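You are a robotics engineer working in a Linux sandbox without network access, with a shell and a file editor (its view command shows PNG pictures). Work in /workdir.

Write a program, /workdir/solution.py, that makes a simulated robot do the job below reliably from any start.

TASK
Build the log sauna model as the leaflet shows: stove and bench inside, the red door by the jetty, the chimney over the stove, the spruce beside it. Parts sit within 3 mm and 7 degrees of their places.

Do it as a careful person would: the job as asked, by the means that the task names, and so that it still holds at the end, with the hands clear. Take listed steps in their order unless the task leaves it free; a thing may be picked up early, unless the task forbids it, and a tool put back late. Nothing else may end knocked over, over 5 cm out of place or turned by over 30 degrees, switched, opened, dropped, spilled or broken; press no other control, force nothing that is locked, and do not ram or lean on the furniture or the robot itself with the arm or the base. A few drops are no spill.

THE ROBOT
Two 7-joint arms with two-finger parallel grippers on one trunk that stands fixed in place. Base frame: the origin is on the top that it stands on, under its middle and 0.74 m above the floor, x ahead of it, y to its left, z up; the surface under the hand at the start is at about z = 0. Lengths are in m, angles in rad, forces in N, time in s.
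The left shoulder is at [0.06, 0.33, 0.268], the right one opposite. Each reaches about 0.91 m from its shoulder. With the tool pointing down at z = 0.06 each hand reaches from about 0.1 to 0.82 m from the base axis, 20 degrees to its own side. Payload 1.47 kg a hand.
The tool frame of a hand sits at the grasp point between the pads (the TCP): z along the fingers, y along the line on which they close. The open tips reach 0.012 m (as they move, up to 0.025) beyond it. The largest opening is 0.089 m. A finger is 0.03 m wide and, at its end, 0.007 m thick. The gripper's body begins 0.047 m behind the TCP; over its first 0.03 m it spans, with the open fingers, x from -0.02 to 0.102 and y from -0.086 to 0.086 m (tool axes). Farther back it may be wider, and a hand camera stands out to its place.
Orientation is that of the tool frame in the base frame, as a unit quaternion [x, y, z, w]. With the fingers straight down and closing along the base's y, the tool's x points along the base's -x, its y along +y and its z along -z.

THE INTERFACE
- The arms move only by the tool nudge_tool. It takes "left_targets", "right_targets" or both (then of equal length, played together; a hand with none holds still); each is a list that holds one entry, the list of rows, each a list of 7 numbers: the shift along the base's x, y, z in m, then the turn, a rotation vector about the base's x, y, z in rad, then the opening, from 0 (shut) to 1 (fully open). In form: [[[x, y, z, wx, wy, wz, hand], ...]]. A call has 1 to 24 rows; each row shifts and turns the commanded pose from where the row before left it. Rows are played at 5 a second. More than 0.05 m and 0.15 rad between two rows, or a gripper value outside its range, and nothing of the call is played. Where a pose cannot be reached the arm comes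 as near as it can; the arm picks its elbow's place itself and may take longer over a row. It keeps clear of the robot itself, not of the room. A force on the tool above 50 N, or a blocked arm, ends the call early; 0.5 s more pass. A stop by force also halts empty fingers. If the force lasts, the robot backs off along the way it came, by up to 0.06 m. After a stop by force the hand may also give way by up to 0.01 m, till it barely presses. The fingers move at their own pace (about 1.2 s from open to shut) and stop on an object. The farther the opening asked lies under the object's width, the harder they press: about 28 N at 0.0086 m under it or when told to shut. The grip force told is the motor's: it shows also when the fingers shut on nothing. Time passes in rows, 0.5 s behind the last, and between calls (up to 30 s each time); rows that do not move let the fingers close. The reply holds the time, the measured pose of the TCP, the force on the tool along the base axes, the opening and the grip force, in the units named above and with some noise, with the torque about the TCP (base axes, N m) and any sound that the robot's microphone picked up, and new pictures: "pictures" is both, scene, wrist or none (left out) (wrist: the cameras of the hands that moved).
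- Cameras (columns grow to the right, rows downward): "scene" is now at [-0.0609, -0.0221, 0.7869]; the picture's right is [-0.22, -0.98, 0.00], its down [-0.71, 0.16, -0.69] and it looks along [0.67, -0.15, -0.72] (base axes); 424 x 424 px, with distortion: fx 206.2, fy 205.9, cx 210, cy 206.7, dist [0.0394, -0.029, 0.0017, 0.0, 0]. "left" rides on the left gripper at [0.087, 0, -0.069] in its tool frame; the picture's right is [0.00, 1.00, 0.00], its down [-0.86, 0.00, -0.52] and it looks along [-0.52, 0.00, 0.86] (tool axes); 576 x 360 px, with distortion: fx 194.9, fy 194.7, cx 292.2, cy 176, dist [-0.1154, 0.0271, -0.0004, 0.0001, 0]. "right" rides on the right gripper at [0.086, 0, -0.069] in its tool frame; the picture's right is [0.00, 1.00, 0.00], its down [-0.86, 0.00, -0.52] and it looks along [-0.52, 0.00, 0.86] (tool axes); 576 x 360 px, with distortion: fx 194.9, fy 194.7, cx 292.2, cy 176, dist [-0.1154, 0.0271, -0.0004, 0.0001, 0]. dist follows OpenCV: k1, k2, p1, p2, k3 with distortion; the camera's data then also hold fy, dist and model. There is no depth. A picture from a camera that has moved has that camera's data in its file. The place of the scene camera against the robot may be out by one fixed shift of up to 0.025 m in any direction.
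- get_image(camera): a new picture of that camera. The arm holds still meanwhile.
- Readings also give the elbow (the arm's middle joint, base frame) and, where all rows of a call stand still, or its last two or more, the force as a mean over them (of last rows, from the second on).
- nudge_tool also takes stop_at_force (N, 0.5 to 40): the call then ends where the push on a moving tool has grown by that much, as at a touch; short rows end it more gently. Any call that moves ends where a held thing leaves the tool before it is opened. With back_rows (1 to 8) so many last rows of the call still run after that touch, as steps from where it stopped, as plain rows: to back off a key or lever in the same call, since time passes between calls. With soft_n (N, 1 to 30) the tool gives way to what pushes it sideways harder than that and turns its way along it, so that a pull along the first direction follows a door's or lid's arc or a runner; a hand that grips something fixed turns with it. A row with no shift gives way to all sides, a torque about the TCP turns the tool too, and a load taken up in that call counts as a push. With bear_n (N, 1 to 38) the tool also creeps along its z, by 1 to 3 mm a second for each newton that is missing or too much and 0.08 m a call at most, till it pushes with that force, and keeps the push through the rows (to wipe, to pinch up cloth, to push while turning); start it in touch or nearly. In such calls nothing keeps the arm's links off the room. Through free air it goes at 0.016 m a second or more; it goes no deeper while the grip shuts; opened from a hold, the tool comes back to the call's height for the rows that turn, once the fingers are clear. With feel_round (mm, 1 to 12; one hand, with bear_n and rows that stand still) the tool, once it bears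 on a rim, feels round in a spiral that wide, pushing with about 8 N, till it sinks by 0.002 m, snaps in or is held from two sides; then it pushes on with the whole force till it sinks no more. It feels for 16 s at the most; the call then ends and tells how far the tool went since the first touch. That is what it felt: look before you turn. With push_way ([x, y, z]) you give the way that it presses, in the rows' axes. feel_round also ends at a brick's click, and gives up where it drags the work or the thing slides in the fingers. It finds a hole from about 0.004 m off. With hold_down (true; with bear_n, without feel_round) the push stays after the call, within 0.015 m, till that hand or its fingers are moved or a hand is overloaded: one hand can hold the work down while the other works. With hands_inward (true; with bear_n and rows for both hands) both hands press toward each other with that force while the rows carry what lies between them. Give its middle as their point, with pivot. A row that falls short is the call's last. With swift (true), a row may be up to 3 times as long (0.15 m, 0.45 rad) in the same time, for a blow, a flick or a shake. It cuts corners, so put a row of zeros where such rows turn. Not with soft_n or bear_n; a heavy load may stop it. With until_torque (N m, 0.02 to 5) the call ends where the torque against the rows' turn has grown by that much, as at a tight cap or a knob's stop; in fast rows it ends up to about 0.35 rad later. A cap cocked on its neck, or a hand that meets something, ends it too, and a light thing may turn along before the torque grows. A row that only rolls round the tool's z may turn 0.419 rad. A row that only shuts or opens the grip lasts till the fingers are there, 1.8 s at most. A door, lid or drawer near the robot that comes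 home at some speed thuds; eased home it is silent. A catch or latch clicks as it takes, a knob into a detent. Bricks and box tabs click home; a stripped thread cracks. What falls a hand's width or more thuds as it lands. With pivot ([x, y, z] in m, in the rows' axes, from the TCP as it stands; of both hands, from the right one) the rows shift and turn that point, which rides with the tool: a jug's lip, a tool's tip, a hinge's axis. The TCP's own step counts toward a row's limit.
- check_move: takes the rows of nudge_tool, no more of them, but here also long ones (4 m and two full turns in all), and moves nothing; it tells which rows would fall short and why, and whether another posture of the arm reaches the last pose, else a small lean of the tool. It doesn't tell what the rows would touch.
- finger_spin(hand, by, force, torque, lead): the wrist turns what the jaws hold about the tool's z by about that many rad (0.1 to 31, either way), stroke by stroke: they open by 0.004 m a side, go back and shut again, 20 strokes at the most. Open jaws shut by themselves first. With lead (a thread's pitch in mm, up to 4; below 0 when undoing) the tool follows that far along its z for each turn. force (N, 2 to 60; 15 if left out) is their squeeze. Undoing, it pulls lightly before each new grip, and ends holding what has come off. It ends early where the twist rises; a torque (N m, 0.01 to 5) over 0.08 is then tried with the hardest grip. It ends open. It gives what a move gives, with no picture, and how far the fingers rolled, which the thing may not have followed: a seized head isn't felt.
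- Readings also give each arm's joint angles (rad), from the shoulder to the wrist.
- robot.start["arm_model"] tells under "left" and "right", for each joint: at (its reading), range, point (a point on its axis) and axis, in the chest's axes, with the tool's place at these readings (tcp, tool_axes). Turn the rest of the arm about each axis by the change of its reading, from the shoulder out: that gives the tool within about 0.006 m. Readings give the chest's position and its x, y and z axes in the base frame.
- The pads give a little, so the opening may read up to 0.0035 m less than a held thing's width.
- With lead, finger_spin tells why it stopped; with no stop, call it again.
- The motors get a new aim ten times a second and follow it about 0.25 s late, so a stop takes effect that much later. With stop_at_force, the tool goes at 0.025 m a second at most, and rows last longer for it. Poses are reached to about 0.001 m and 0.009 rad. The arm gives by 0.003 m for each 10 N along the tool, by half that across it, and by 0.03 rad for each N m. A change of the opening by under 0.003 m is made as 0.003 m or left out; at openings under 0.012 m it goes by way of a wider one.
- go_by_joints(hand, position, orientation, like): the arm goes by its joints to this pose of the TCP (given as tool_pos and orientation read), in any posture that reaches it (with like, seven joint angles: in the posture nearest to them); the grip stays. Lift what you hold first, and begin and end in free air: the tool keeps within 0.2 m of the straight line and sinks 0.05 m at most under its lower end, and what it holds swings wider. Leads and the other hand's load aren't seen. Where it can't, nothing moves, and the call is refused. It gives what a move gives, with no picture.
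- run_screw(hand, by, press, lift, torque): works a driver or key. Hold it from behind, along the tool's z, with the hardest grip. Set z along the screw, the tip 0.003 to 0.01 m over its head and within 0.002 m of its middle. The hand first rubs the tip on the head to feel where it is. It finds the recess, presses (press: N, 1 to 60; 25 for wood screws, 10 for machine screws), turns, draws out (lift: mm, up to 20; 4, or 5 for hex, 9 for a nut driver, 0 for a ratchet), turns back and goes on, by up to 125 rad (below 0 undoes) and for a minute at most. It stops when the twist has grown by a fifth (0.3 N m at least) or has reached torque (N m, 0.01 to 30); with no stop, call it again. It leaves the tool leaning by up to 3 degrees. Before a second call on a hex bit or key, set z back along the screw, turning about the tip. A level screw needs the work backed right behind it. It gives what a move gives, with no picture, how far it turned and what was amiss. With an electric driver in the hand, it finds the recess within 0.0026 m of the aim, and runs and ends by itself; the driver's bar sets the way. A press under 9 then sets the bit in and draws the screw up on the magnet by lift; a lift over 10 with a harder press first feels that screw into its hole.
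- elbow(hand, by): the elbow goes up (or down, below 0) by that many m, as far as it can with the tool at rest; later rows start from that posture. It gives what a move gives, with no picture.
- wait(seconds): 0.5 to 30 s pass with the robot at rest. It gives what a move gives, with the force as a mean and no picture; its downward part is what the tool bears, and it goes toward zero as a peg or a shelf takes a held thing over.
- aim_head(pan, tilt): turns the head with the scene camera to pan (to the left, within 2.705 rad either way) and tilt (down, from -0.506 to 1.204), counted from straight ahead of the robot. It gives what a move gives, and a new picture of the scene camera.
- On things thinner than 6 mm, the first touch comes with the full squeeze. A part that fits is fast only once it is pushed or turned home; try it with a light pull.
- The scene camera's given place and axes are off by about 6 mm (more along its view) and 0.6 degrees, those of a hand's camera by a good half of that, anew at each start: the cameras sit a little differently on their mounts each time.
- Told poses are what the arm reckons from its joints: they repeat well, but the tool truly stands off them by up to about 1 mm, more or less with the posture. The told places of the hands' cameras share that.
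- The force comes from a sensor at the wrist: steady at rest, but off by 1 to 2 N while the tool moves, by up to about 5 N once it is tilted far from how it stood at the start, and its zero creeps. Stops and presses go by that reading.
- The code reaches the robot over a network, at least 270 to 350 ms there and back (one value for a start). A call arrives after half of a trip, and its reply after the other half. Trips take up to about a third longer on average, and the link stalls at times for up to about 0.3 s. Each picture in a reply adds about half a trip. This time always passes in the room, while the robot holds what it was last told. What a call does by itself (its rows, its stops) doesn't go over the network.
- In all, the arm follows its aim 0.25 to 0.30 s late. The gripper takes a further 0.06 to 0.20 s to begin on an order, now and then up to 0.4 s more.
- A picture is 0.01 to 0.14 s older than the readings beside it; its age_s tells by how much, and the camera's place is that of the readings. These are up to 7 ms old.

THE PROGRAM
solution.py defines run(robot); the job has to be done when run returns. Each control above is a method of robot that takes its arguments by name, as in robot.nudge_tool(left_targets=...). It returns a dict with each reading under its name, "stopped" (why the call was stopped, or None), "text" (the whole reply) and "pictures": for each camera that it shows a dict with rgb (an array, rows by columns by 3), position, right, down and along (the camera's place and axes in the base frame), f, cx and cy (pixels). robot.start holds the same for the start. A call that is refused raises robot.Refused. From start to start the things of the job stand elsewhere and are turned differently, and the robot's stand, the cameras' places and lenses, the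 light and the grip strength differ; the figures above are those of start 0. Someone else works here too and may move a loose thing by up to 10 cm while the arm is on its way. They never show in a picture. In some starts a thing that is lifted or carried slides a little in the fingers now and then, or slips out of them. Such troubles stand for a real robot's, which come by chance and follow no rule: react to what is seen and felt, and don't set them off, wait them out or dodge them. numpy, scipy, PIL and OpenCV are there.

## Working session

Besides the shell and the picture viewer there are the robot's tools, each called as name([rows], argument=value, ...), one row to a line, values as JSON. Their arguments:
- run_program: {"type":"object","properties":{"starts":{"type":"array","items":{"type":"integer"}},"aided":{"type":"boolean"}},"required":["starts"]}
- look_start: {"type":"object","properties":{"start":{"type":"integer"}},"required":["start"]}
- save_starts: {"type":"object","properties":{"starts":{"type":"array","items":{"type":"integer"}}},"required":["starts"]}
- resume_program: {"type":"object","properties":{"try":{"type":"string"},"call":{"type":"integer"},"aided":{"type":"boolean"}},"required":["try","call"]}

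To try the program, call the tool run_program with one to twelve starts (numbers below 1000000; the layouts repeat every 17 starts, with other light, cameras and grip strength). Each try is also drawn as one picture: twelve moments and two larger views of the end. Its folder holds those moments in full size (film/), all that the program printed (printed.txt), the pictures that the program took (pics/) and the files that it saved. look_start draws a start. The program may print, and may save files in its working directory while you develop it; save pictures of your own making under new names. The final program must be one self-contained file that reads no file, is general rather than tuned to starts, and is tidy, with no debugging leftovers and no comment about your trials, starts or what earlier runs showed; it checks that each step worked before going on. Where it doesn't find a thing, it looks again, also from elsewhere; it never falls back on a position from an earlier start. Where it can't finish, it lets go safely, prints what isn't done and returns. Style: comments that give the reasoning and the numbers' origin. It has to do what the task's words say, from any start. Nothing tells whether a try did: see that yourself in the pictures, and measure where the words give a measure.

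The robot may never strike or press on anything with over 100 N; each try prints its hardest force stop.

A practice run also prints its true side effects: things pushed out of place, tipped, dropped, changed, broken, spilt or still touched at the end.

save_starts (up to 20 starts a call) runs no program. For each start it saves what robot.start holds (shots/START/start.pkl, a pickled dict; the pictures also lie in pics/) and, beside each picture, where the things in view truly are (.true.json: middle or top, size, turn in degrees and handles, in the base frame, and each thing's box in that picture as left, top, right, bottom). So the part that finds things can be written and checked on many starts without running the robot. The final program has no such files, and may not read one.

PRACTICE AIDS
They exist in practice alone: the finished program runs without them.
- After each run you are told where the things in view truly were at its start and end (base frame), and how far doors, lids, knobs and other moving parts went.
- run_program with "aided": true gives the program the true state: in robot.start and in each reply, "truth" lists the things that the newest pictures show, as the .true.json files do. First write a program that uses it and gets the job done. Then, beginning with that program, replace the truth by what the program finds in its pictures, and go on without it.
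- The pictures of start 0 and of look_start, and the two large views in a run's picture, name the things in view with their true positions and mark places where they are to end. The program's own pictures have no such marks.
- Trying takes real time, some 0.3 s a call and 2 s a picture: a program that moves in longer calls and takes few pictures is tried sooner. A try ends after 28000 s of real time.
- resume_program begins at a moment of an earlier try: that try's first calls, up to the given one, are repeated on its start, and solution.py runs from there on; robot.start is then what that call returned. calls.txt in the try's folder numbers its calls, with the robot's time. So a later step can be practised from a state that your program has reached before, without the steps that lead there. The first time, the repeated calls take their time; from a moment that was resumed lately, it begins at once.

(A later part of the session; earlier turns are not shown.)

View /workdir/v/b.png

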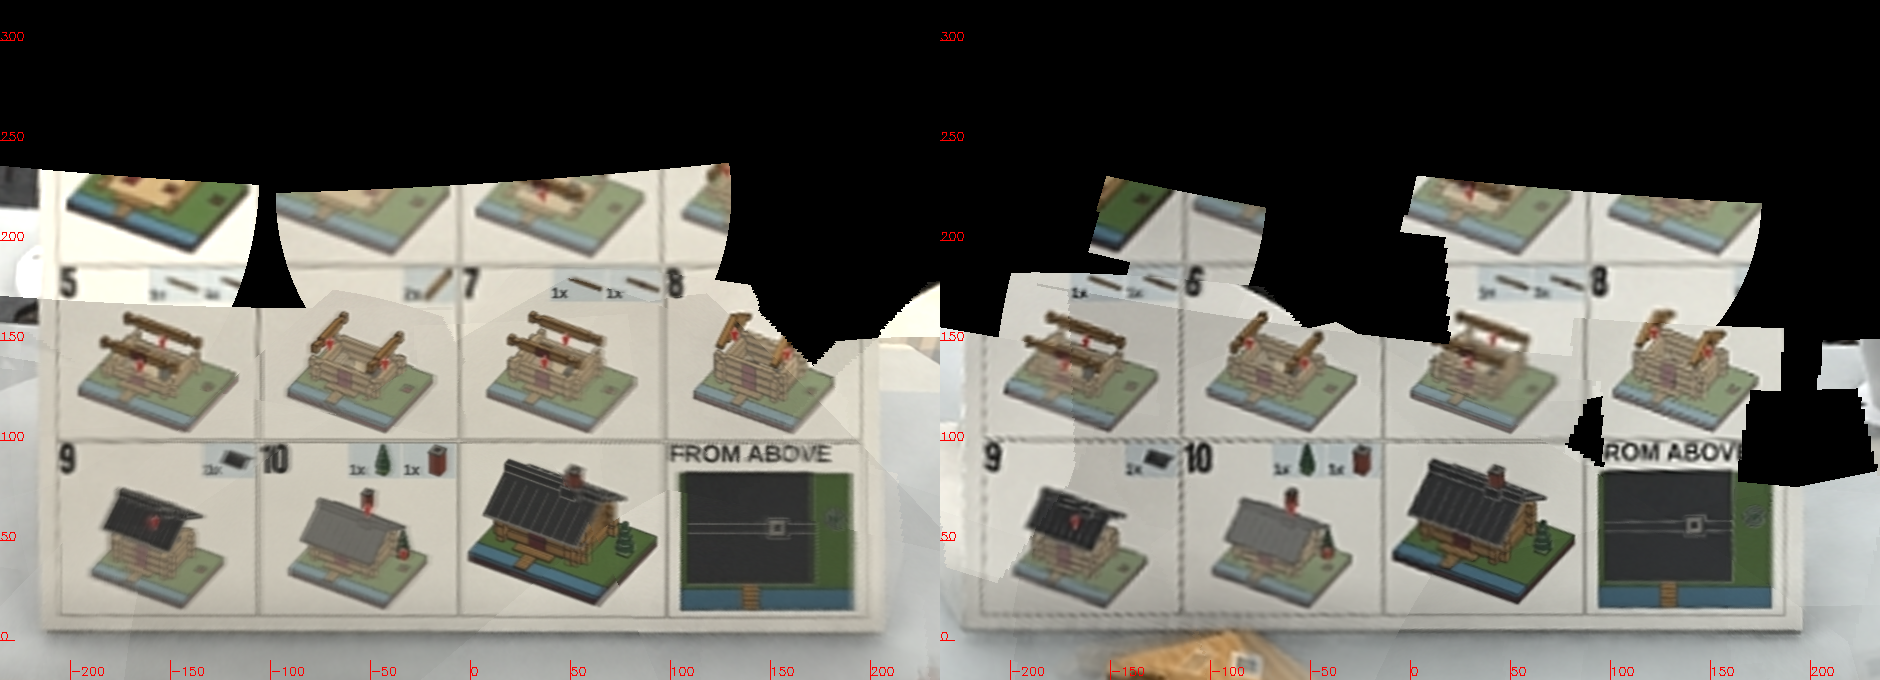

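View /workdir/v/a.png

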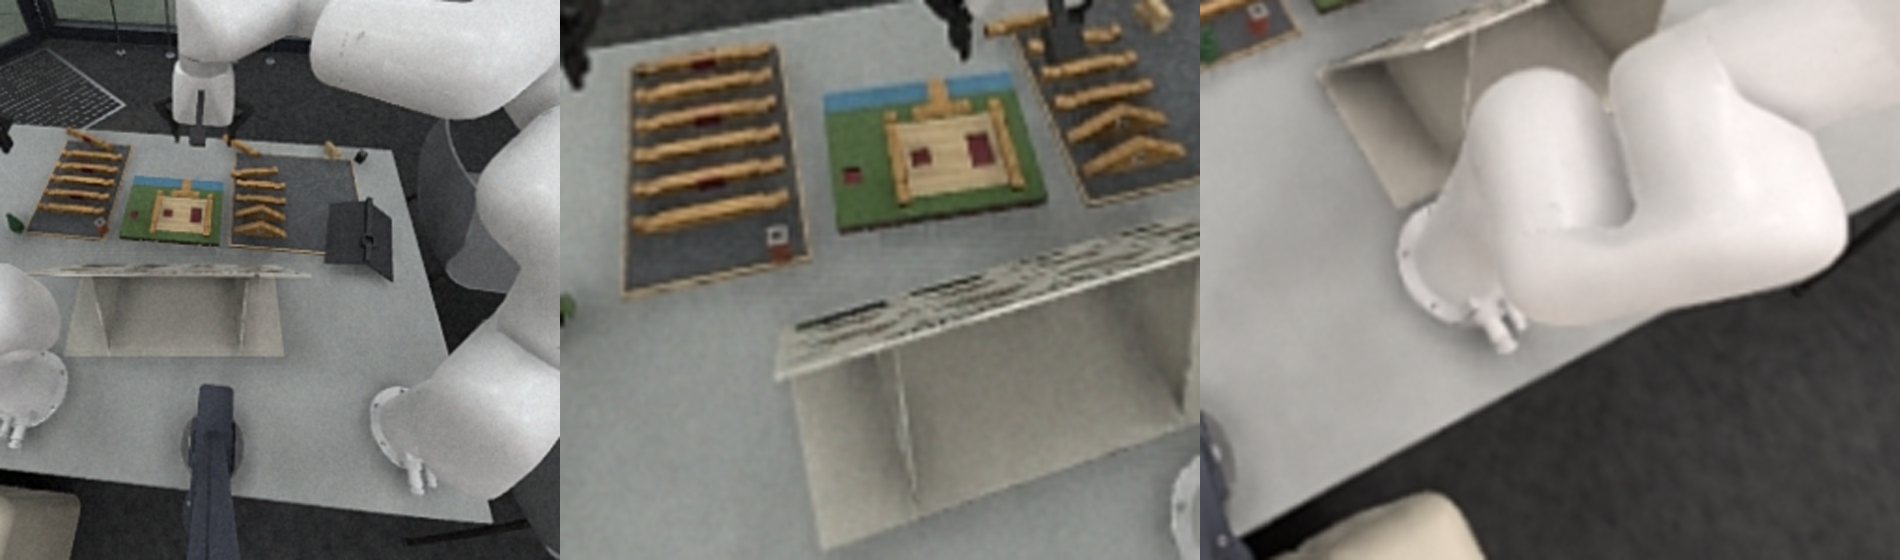

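```bash
cd /workdir && ls -la . src dev
```

```text
.:
total 92
drwxr-xr-x 10 agent agent  4096 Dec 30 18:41 .
drwxr-xr-x 22 root  root   4096 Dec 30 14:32 ..
drwxr-xr-x  2 agent agent  4096 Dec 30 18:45 __pycache__
drwxr-xr-x  2 agent agent  4096 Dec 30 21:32 dev
-rwxr-xr-x  1 agent agent   193 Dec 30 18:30 mk.sh
drwxr-xr-x  2 agent agent  4096 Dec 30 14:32 pics
drwxr-xr-x 22 agent agent  4096 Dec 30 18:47 runs
drwxr-xr-x 19 agent agent  4096 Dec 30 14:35 shots
-rw-r--r--  1 agent agent 33603 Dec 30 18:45 solution.py
drwxr-xr-x  2 agent agent  4096 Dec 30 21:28 src
drwxr-xr-x  3 agent agent  4096 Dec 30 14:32 start0
-rw-r--r--  1 agent agent   875 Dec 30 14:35 tr.py
drwxr-xr-x  2 agent agent  4096 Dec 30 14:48 v

dev:
total 9404
drwxr-xr-x  2 agent agent    4096 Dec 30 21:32 .
drwxr-xr-x 10 agent agent    4096 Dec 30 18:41 ..
-rw-r--r--  1 agent agent  357152 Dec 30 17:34 M.npy
-rw-r--r--  1 agent agent     883 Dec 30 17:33 ba.py
-rw-r--r--  1 agent agent    1339 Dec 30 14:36 basic.py
-rw-r--r--  1 agent agent     619 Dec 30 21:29 cal17.pkl
-rw-r--r--  1 agent agent     451 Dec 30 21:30 cal18.pkl
-rw-r--r--  1 agent agent     451 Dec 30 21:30 cal19.pkl
-rw-r--r--  1 agent agent     619 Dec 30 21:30 cal20.pkl
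-rw-r--r--  1 agent agent     619 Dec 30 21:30 cal22.pkl
-rw-r--r--  1 agent agent     451 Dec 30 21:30 cal23.pkl
-rw-r--r--  1 agent agent     619 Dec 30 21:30 cal24.pkl
-rw-r--r--  1 agent agent     451 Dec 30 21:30 cal26.pkl
-rw-r--r--  1 agent agent     451 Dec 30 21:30 cal28.pkl
-rw-r--r--  1 agent agent     451 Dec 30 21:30 cal29.pkl
-rw-r--r--  1 agent agent     451 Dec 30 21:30 cal32.pkl
-rw-r--r--  1 agent agent     451 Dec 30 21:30 cal33.pkl
-rw-r--r--  1 agent agent    4733 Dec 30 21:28 calib.pkl
-rw-r--r--  1 agent agent    2314 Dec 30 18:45 collect.py
-rw-r--r--  1 agent agent 9090067 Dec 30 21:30 colours.pkl
-rw-r--r--  1 agent agent    8947 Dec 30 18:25 explore2.py
-rw-r--r--  1 agent agent    7618 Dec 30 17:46 fit0.py
-rw-r--r--  1 agent agent    5496 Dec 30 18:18 fit1.py
-rw-r--r--  1 agent agent    1173 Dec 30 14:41 geo.py
-rw-r--r--  1 agent agent    4108 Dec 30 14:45 kin.py
-rw-r--r--  1 agent agent    3266 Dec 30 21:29 load.py
-rw-r--r--  1 agent agent     811 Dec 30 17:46 m1.py
-rw-r--r--  1 agent agent    1529 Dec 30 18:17 m2.py
-rw-r--r--  1 agent agent    1934 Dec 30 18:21 m3.py
-rw-r--r--  1 agent agent     388 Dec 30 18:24 m4.py
-rw-r--r--  1 agent agent     293 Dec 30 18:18 mounts.pkl
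-rw-r--r--  1 agent agent    1188 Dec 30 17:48 pl.pkl
-rw-r--r--  1 agent agent     640 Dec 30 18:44 sheet.py
-rw-r--r--  1 agent agent     596 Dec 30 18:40 t1.py
-rw-r--r--  1 agent agent     928 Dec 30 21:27 t2.py
-rw-r--r--  1 agent agent    2511 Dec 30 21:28 t3.py
-rw-r--r--  1 agent agent    1388 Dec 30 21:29 t4.py
-rw-r--r--  1 agent agent    1130 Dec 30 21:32 t5.py
-rw-r--r--  1 agent agent    1890 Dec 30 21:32 t6.py

src:
total 56
drwxr-xr-x  2 agent agent 4096 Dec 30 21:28 .
drwxr-xr-x 10 agent agent 4096 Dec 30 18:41 ..
-rw-r--r--  1 agent agent 8104 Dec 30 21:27 10_geometry.py
-rw-r--r--  1 agent agent 9753 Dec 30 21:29 20_parts.py
-rw-r--r--  1 agent agent 6624 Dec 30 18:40 30_reach.py
-rw-r--r--  1 agent agent 3660 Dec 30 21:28 40_camera.py
-rw-r--r--  1 agent agent 6192 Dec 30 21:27 45_fit.py
-rw-r--r--  1 agent agent 4462 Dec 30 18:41 60_arm.py
```

```bash
cd /workdir && cat src/00* src/10_geometry.py src/20_parts.py
```

```text
import functools
import itertools
from types import SimpleNamespace

import cv2
import numpy as np
from scipy.spatial import ConvexHull
from scipy.spatial.transform import Rotation

MM = 1e-3
DEG = np.pi / 180
UP = np.array([0.0, 0.0, 1.0])


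class Trouble(Exception):
    """A step did not work; the caller may look again and retry."""


# ---------------------------------------------------------------------------
# Poses (4 x 4 matrices) and convex bodies
# ---------------------------------------------------------------------------

def pose(position=(0, 0, 0), rotation=np.eye(3)):
    """A pose, or a stack of poses from stacks of positions and rotations."""
    position, rotation = np.asarray(position, float), np.asarray(rotation, float)
    T = np.zeros(np.broadcast_shapes(position.shape[:-1], rotation.shape[:-2]) + (4, 4))
    T[..., :3, :3], T[..., :3, 3], T[..., 3, 3] = rotation, position, 1
    return T


def turn(x=0.0, y=0.0, z=0.0):
    """Rotation matrix of a rotation vector (or a stack of them)."""
    return Rotation.from_rotvec(np.stack(np.broadcast_arrays(x, y, z), -1).astype(float)).as_matrix()


def inverse(T):
    return np.linalg.inv(T)


def apply(T, points):
    """Points moved by a pose; a stack of poses gives a stack of point sets."""
    origin = T[:3, 3] if T.ndim == 2 else T[..., None, :3, 3]
    return np.asarray(points) @ np.swapaxes(T[..., :3, :3], -1, -2) + origin


def shifted(T, shift):
    return pose(T[..., :3, 3] + shift, T[..., :3, :3])


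def twisted(T, twist):
    """T shifted by twist[:3] and turned by twist[3:] about its own origin (base axes)."""
    twist = np.asarray(twist)
    return pose(T[..., :3, 3] + twist[..., :3], turn(*twist[..., 3:].T) @ T[..., :3, :3])


def twist_between(A, B):
    """The twist that takes pose A to pose B."""
    rotation = Rotation.from_matrix(B[..., :3, :3] @ np.swapaxes(A[..., :3, :3], -1, -2))
    return np.concatenate([B[..., :3, 3] - A[..., :3, 3], rotation.as_rotvec()], -1)


def gap(A, B):
    """Distance and angle between two poses."""
    twist = twist_between(A, B)
    return length(twist[..., :3]), length(twist[..., 3:])


def length(v):
    return np.linalg.norm(v, axis=-1)


def unit(v):
    return v / (length(v)[..., None] + 1e-12)


def turn_onto(a, b):
    """The smallest rotation that takes direction a to direction b."""
    return Rotation.align_vectors([b], [a])[0].as_matrix()


class Solid:
    """A convex body of one colour, from its corner points in mm."""

    def __init__(self, points, colour):
        points = np.array(points, float) * MM
        hull = ConvexHull(points)
        self.colour = colour
        self.corners = points[hull.vertices]
        self.triangles = points[hull.simplices]
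        _, first = np.unique(np.round(hull.equations, 5) + 0.0, axis=0, return_index=True)
        self.planes = hull.equations[first]

    def edges(self):
        """Both ends and both face normals of each edge."""
        on_plane = np.abs(self.corners @ self.planes[:, :3].T + self.planes[:, 3]) < 1e-6
        for a, b in itertools.combinations(range(len(self.corners)), 2):
            faces = np.flatnonzero(on_plane[a] & on_plane[b])
            if len(faces) == 2:
                yield self.corners[a], self.corners[b], *self.planes[faces, :3]


def box(x0, x1, y0, y1, z0, z1, colour):
    return Solid(list(itertools.product((x0, x1), (y0, y1), (z0, z1))), colour)


def prism(outline, start, end, colour, axis=0):
    """An outline drawn out along the given axis."""
    return Solid([np.insert(np.array(p, float), axis, s) for p in outline for s in (start, end)], colour)


def circle(radius, sides, x=0.0, y=0.0):
    angles = (np.arange(sides) + 0.5) * 2 * np.pi / sides
    return [(x + radius * np.cos(a), y + radius * np.sin(a)) for a in angles]


def cone(r0, r1, z0, z1, colour, sides=16, x=0.0, y=0.0):
    return Solid([(*p, z) for r, z in ((r0, z0), (r1, z1)) for p in circle(r, sides, x, y)], colour)


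class Shape:
    """A union of convex solids."""

    def __init__(self, solids, spacing=2 * MM):
        self.solids, self.spacing = solids, spacing
        self.corners = np.vstack([s.corners for s in solids])
        self.low, self.high = self.corners.min(0), self.corners.max(0)
        self.middle = (self.low + self.high) / 2
        self.radius = length(self.corners - self.middle).max()
        self.colours = np.array([s.colour for s in solids])
        most = max(len(s.planes) for s in solids)
        self.planes = np.array([np.resize(s.planes, (most, 4)) for s in solids])

    def depths(self, points):
        """Distance of points outside each solid (below 0: inside), as its planes tell it."""
        flat = self.planes.reshape(-1, 4)
        heights = np.asarray(points) @ flat[:, :3].T + flat[:, 3]
        return heights.reshape(*heights.shape[:-1], *self.planes.shape[:2]).max(-1)

    def crossings(self, points, rays):
        """Where the lines point + t * ray enter and leave each solid (enter > leave: a miss)."""
        flat, size = self.planes.reshape(-1, 4), (-1, *self.planes.shape[:2])
        height = (points @ flat[:, :3].T + flat[:, 3]).reshape(size)
        rate = (rays @ flat[:, :3].T).reshape(size) + 1e-12
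        t = -height / rate
        return np.where(rate < 0, t, -np.inf).max(2), np.where(rate > 0, t, np.inf).min(2)

    def hides(self, points, eye):
        """Which of the points (own frame) lie behind this shape for the eye."""
        rays = eye - points
        hidden = length(np.cross(self.middle - points, unit(rays))) < self.radius
        if hidden.any():
            enter, leave = self.crossings(points[hidden], rays[hidden])
            hidden[hidden] = (np.maximum(enter, 0) < np.minimum(leave, 1)).any(1)
        return hidden

    @functools.cache
    def skin(self, spacing):
        """Points all over the surface, the corners among them."""
        points = []
        for a, b, c in np.vstack([s.triangles for s in self.solids]):
            n = int(2 * max(length(b - a), length(c - a), length(c - b)) / spacing) + 1
            i, j = np.triu_indices(n + 1)
            points.append(a + np.outer(i, b - a) / n + np.outer(n - j, c - a) / n)
        points = np.vstack(points)
        _, first = np.unique(np.round(points / spacing), axis=0, return_index=True)
        points = np.unique(np.round(np.vstack([self.corners, points[first]]), 6), axis=0)
        return points[self.depths(points).min(1) > -0.1 * MM]

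    def edges(self):
        """Points along the edges that a camera can see, each with its direction and its two faces."""
        rows = []
        for solid in self.solids:
            for a, b, n1, n2 in solid.edges():
                count = round(length(b - a) / self.spacing)
                rows += [(a + (b - a) * (k + 0.5) / count, unit(b - a), n1, n2) for k in range(count)]
        point, along, n1, n2 = np.array(rows).transpose(1, 0, 2)
        # A small circle round the edge tells a true edge from a buried one
        # and from a flush joint between solids of one colour.
        angles = (np.arange(36) + 0.5) * np.pi / 18
        ring = np.cos(angles)[:, None] * n1[:, None] + np.sin(angles)[:, None] * np.cross(along, n1)[:, None]
        depth = np.stack([self.depths(point + 0.05 * MM * ring[:, k]) for k in range(36)], 1)
        filled = depth.min(2) < 0
        colour = np.unique(self.colours, return_inverse=True)[1][depth.argmin(2)]
        rim = filled & ~(np.roll(filled, 1, 1) & np.roll(filled, -1, 1))
        two_colours = np.where(rim, colour, -1).max(1) > np.where(rim, colour, 99).min(1)
        bend = np.abs(filled.sum(1) - 18) * 10 * DEG
        keep = (filled.sum(1) < 36) & ((bend > 15 * DEG) | two_colours)
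        return SimpleNamespace(
            point=point[keep], along=along[keep], n1=n1[keep], n2=n2[keep],
            outward=unit(-(ring * filled[..., None]).sum(1))[keep],
            convex=filled.sum(1)[keep] < 17,
            # Chamfers and the facets of a round body show only where they form the outline.
            sharp=((bend > 55 * DEG) | two_colours)[keep])


# ---------------------------------------------------------------------------
# The kit. Sizes in mm, measured by fitting these solids to close pictures.
# ---------------------------------------------------------------------------

CABIN_X, CABIN_Y = -22, 18      # middle of the cabin on the plinth; the water lies toward -y
END_WALL, SIDE_WALL = 62, 42    # from that middle to the walls, and so to the logs' notches
NOTCH = 7.6                     # half a notch; a log is 14 wide
LOG_HEIGHT = 19.6
LAWN, SOCKET_FLOOR = 20, 12     # heights on the plinth
STOVE_AT, BENCH_AT, SPRUCE_AT = (13, 18), (-55, 18), (92, 30)
COLLAR_X = 35                   # from the roof's middle to the chimney's collar
TRAY_HEIGHT = 9 * MM


def runs_between_notches(half_length, notch_at):
    return ((-half_length, -notch_at - NOTCH), (-notch_at + NOTCH, notch_at - NOTCH),
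            (notch_at + NOTCH, half_length))


def log_shape(half_length, notch_at, door=False):
    top = LOG_HEIGHT / 2
    section = [(sy * y, sz * z) for sy in (1, -1) for sz in (1, -1) for y, z in ((7, top - 2), (5, top))]
    solids = [prism(section, a, b, "wood") for a, b in runs_between_notches(half_length, notch_at)]
    solids += [box(x - NOTCH, x + NOTCH, -7, 7, -4.4, 4.4, "wood") for x in (-notch_at, notch_at)]
    if door:
        solids += [box(-15, 15, 5.6 * s, 8 * s, -9.2, 9.2, "red") for s in (1, -1)]
    return Shape(solids)


def gable_shape():
    solids = [prism([(-60, 4.8), (60, 4.8), (60, 7), (0, 43), (-60, 7)], -7, 7, "wood", axis=1)]
    solids += [box(a, b, -7, 7, 0, 4.8, "wood") for a, b in runs_between_notches(60, SIDE_WALL)]
    return Shape(solids + [box(-7, 7, -7.15, 7.15, 14, 28, "glass")])


def roof_shape():
    def on_slope(x0, x1, y0, y1):
        return prism([(y, z) for y in (y0, y1) for z in (47.7 - 0.6 * abs(y), 59.6)], x0, x1, "slate")

    a, b, c, d = COLLAR_X + np.array([-13.4, -9.3, 9.3, 13.4])
    solids = [prism([(0, 43), (72 * s, 0), (74.3 * s, 3.12), (0, 47.7)], -85, 85, "slate") for s in (1, -1)]
    solids += [on_slope(-85, a, -6, 6), on_slope(d, 85, -6, 6), on_slope(a, b, -9.3, 9.3),
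               on_slope(c, d, -9.3, 9.3), on_slope(a, d, 9.3, 13.4), on_slope(a, d, -13.4, -9.3)]
    # The beam underneath drops between the gables and so sets the roof's place.
    return Shape(solids + [box(-54.4, 54.4, -4, 4, 29, 41, "wood")], 3 * MM)


def block_with_lead_in(x, y, height, colour):
    """A block whose foot is chamfered to find its socket."""
    levels = ((1, 0), (0, 1), (0, height))
    return Solid([(sx * (x - c), sy * (y - c), z) for sx in (1, -1) for sy in (1, -1) for c, z in levels], colour)


def stove_shape():
    stones = [cone(3.6, 3.0, 30.7, 35, "stone", 10, 4 * sx, 4 * sy) for sx in (1, -1) for sy in (1, -1)]
    return Shape([block_with_lead_in(11, 11, 30.7, "iron")] + stones, 1.5 * MM)


def bench_shape():
    return Shape([block_with_lead_in(13, 22, 19, "pale"), box(-13, 0.7, -22, 22, 19, 31.7, "pale")], 1.5 * MM)


def chimney_shape():
    return Shape([block_with_lead_in(9, 9, 37.8, "brick"), box(-10, 10, -10, 10, 37.8, 40.4, "stone"),
                  box(-4.5, 4.5, -4.5, 4.5, 40.4, 40.6, "iron")], 1.5 * MM)


def spruce_shape():
    tiers = ((14.7, 13.5, 16, 28.6), (12.5, 10.7, 28.6, 40), (9.7, 7.8, 40, 53), (6.8, 4.5, 53, 66.7))
    return Shape([block_with_lead_in(10, 10, 8, "grass"), cone(4, 4, 8, 16, "bark", 12)]
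                 + [cone(*tier, "fir") for tier in tiers], 1.5 * MM)


def plinth_shape():
    def layer(x0, x1, y0, y1, holes, colour):
        solids = []
        for a, b, c, d in holes:
            solids += [box(*xy, SOCKET_FLOOR, LAWN, colour) for xy in ((x0, a, y0, y1), (a, b, y0, c), (a, b, d, y1))]
            x0 = b
        return solids + [box(x0, x1, y0, y1, SOCKET_FLOOR, LAWN, colour)]

    def socket(at, x, y):
        return at[0] - x, at[0] + x, at[1] - y, at[1] + y

    floor = (CABIN_X - END_WALL, CABIN_X + END_WALL, CABIN_Y - 49, CABIN_Y + 49)
    solids = [box(-115, 115, -90, 90, 2, SOCKET_FLOOR, "red"), box(-115, 115, -90, -62, SOCKET_FLOOR, 20.2, "water"),
              box(-56, 12, -51.5, -34, LAWN, 22.7, "wood"), box(-33, -11, -88.3, -51.5, LAWN, 22.4, "wood"),
              box(-50, 50, -50, 50, -0.6, 2, "red")]
    solids += layer(-115, 115, -62, 90, [floor, socket(SPRUCE_AT, 10.4, 10.4)], "grass")
    solids += layer(*floor, [socket(BENCH_AT, 13.4, 22.4), socket(STOVE_AT, 11.4, 11.4)], "pale")
    for x in floor[:2]:
        section = [(x + s * w, z) for s in (1, -1) for w, z in ((7, LAWN), (7, 27.8), (5, 29.9))]
        solids += [prism(section, CABIN_Y + a, CABIN_Y + b, "wood", axis=1)
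                   for a, b in runs_between_notches(60, SIDE_WALL)]
        solids += [box(x - 7, x + 7, y - NOTCH, y + NOTCH, LAWN, 24, "wood")
                   for y in (CABIN_Y - SIDE_WALL, CABIN_Y + SIDE_WALL)]
    return Shape(solids, 3 * MM)


class Kind:
    """A sort of thing: its shape, the turns that leave it alike, the sides that it can lie on
    (as the way down in its own frame, upright first) and the lines along which jaws may close on it."""

    def __init__(self, name, shape, symmetries, downs, grip_axes=()):
        self.name, self.shape = name, shape
        self.symmetries = pose(rotation=[turn()] + list(symmetries))
        self.downs = unit(np.array(downs, float))
        self.grip_axes = unit(np.array(grip_axes, float).reshape(-1, 3))

    def resting(self, down, x, y, yaw, ground):
        """Pose(s) of the thing lying on that side with its middle over (x, y)."""
        lying = turn_onto(down, -UP)
        height = -((self.shape.corners - self.shape.middle) @ lying[2]).min()
        middle = np.stack(np.broadcast_arrays(x, y, ground + height), -1)
        return pose(middle, turn(z=yaw) @ lying) @ pose(-self.shape.middle)


X, Y, Z = np.eye(3)
HALF_TURNS = [turn(*np.pi * axis) for axis in (X, Y, Z)]
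QUARTER_TURNS = [turn(z=k * np.pi / 2) for k in (1, 2, 3)]
ROUND_ABOUT = [np.array([np.cos(a), np.sin(a), 0]) for a in np.arange(8) * np.pi / 8]

PLINTH = Kind("plinth", plinth_shape(), [], [-Z])
DOOR_LOG = Kind("door log", log_shape(80, END_WALL, door=True), HALF_TURNS, [-Z, Y], [Y, Z])
LONG_LOG = Kind("long log", log_shape(80, END_WALL), HALF_TURNS, [-Z, Y], [Y, Z])
SHORT_LOG = Kind("short log", log_shape(60, SIDE_WALL), HALF_TURNS, [-Z, Y], [Y, Z])
GABLE = Kind("gable", gable_shape(), HALF_TURNS[2:], [-Z, Y, (0.6, 0, 1)], [Y, Z])
ROOF = Kind("roof", roof_shape(), [], [-Z], [Y])
STOVE = Kind("stove", stove_shape(), QUARTER_TURNS, [-Z, X, Z], [X, Y, Z])
BENCH = Kind("bench", bench_shape(), [], [-Z, -X, X, Y, -Y, (1, 0, 1), Z], [X, Y, Z])
CHIMNEY = Kind("chimney", chimney_shape(), QUARTER_TURNS, [-Z, (1, 0, -0.027), Z], [X, Y, Z])
# A fallen spruce rests on its crown, tip down by 11 degrees, at any roll.
SPRUCE = Kind("spruce", spruce_shape(), QUARTER_TURNS, [-Z] + [a + 0.2 * Z for a in ROUND_ABOUT[:4]], ROUND_ABOUT)


def building_steps():
    """The leaflet's steps in their order: (kind, its place on the plinth)."""
    def at(x, y, z, yaw=0.0):
        return pose(np.array([x, y, z]) * MM, turn(z=yaw))

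    steps = [(BENCH, at(*BENCH_AT, SOCKET_FLOOR)), (STOVE, at(*STOVE_AT, SOCKET_FLOOR))]
    for course in range(3):
        # Side walls start on the lawn, end walls on the sills, half a log higher.
        z = LAWN + (course + 0.5) * LOG_HEIGHT
        steps += [(DOOR_LOG, at(CABIN_X, CABIN_Y - SIDE_WALL, z)), (LONG_LOG, at(CABIN_X, CABIN_Y + SIDE_WALL, z))]
        kind, z = (SHORT_LOG, z + 10) if course < 2 else (GABLE, z + 10 - LOG_HEIGHT / 2)
        steps += [(kind, at(CABIN_X + side * END_WALL, CABIN_Y, z, np.pi / 2)) for side in (-1, 1)]
    return steps + [(ROOF, at(CABIN_X, CABIN_Y, z)), (SPRUCE, at(*SPRUCE_AT, SOCKET_FLOOR)),
                    (CHIMNEY, at(CABIN_X + COLLAR_X, CABIN_Y, z + 47.7))]


# ---------------------------------------------------------------------------
# The hand, in its tool frame
# ---------------------------------------------------------------------------

FULL_OPENING = 0.0887
CAMERA_MOUNT = pose([0.0867, 0, -0.069], turn(-0.4254, -0.4256, 1.5282))    # as the robot tells it


def fingertip(opening):
    """How far the tips reach past the TCP. Each finger swings on 55 mm links, which gives
    the stated 12 mm when open and 25 mm when nearly shut."""
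    return np.sqrt(0.055 ** 2 - (opening / 2 - 0.009) ** 2) - 0.030


@functools.cache
def _hand_shape(opening_mm):
    def link(a, b, radius, half_width):
        return prism(circle(radius, 8, *a) + circle(radius, 8, *b), -half_width, half_width, "finger")

    y, tip = opening_mm / 2, fingertip(opening_mm * MM) / MM
    root, joint = np.array([35, -91]), np.array([y + 26, tip - 61])
    way = (joint - root) / 55
    knuckle = root + 38 * way + 19 * np.array([way[1], -way[0]])
    solids = []
    for s in (1, -1):
        side = np.array([s, 1])
        inner = (joint + (-15, 15)) * side
        solids += [box(-16, 16, s * y, s * (y + 7), tip - 40, tip, "finger"),
                   box(-8, 8, s * (y + 7), s * (y + 14), tip - 45, tip - 11, "finger"),
                   link(inner, joint * side, 7.5, 8), link(joint * side, knuckle * side, 7.5, 7),
                   link(knuckle * side, root * side, 7.5, 7), link(inner, (20 * s, -76), 6.5, 15)]
    solids += [prism([(-22, -53), (22, -53), (36, -150), (-36, -150)], -48, 48, "body", axis=1),
               box(-54, -25, -18, 18, -122, -78, "body"), cone(42, 42, -200, -150, "body", 8),
               prism([(80, -58), (105, -72), (92, -96), (30, -135), (25, -120), (68, -75)], -16, 16, "camera", axis=1)]
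    return Shape(solids)


def hand_shape(opening):
    return _hand_shape(round(opening / MM))


def hand_points(opening):
    return hand_shape(opening).skin(12 * MM)

cat: 'src/00*': No such file or directory
```

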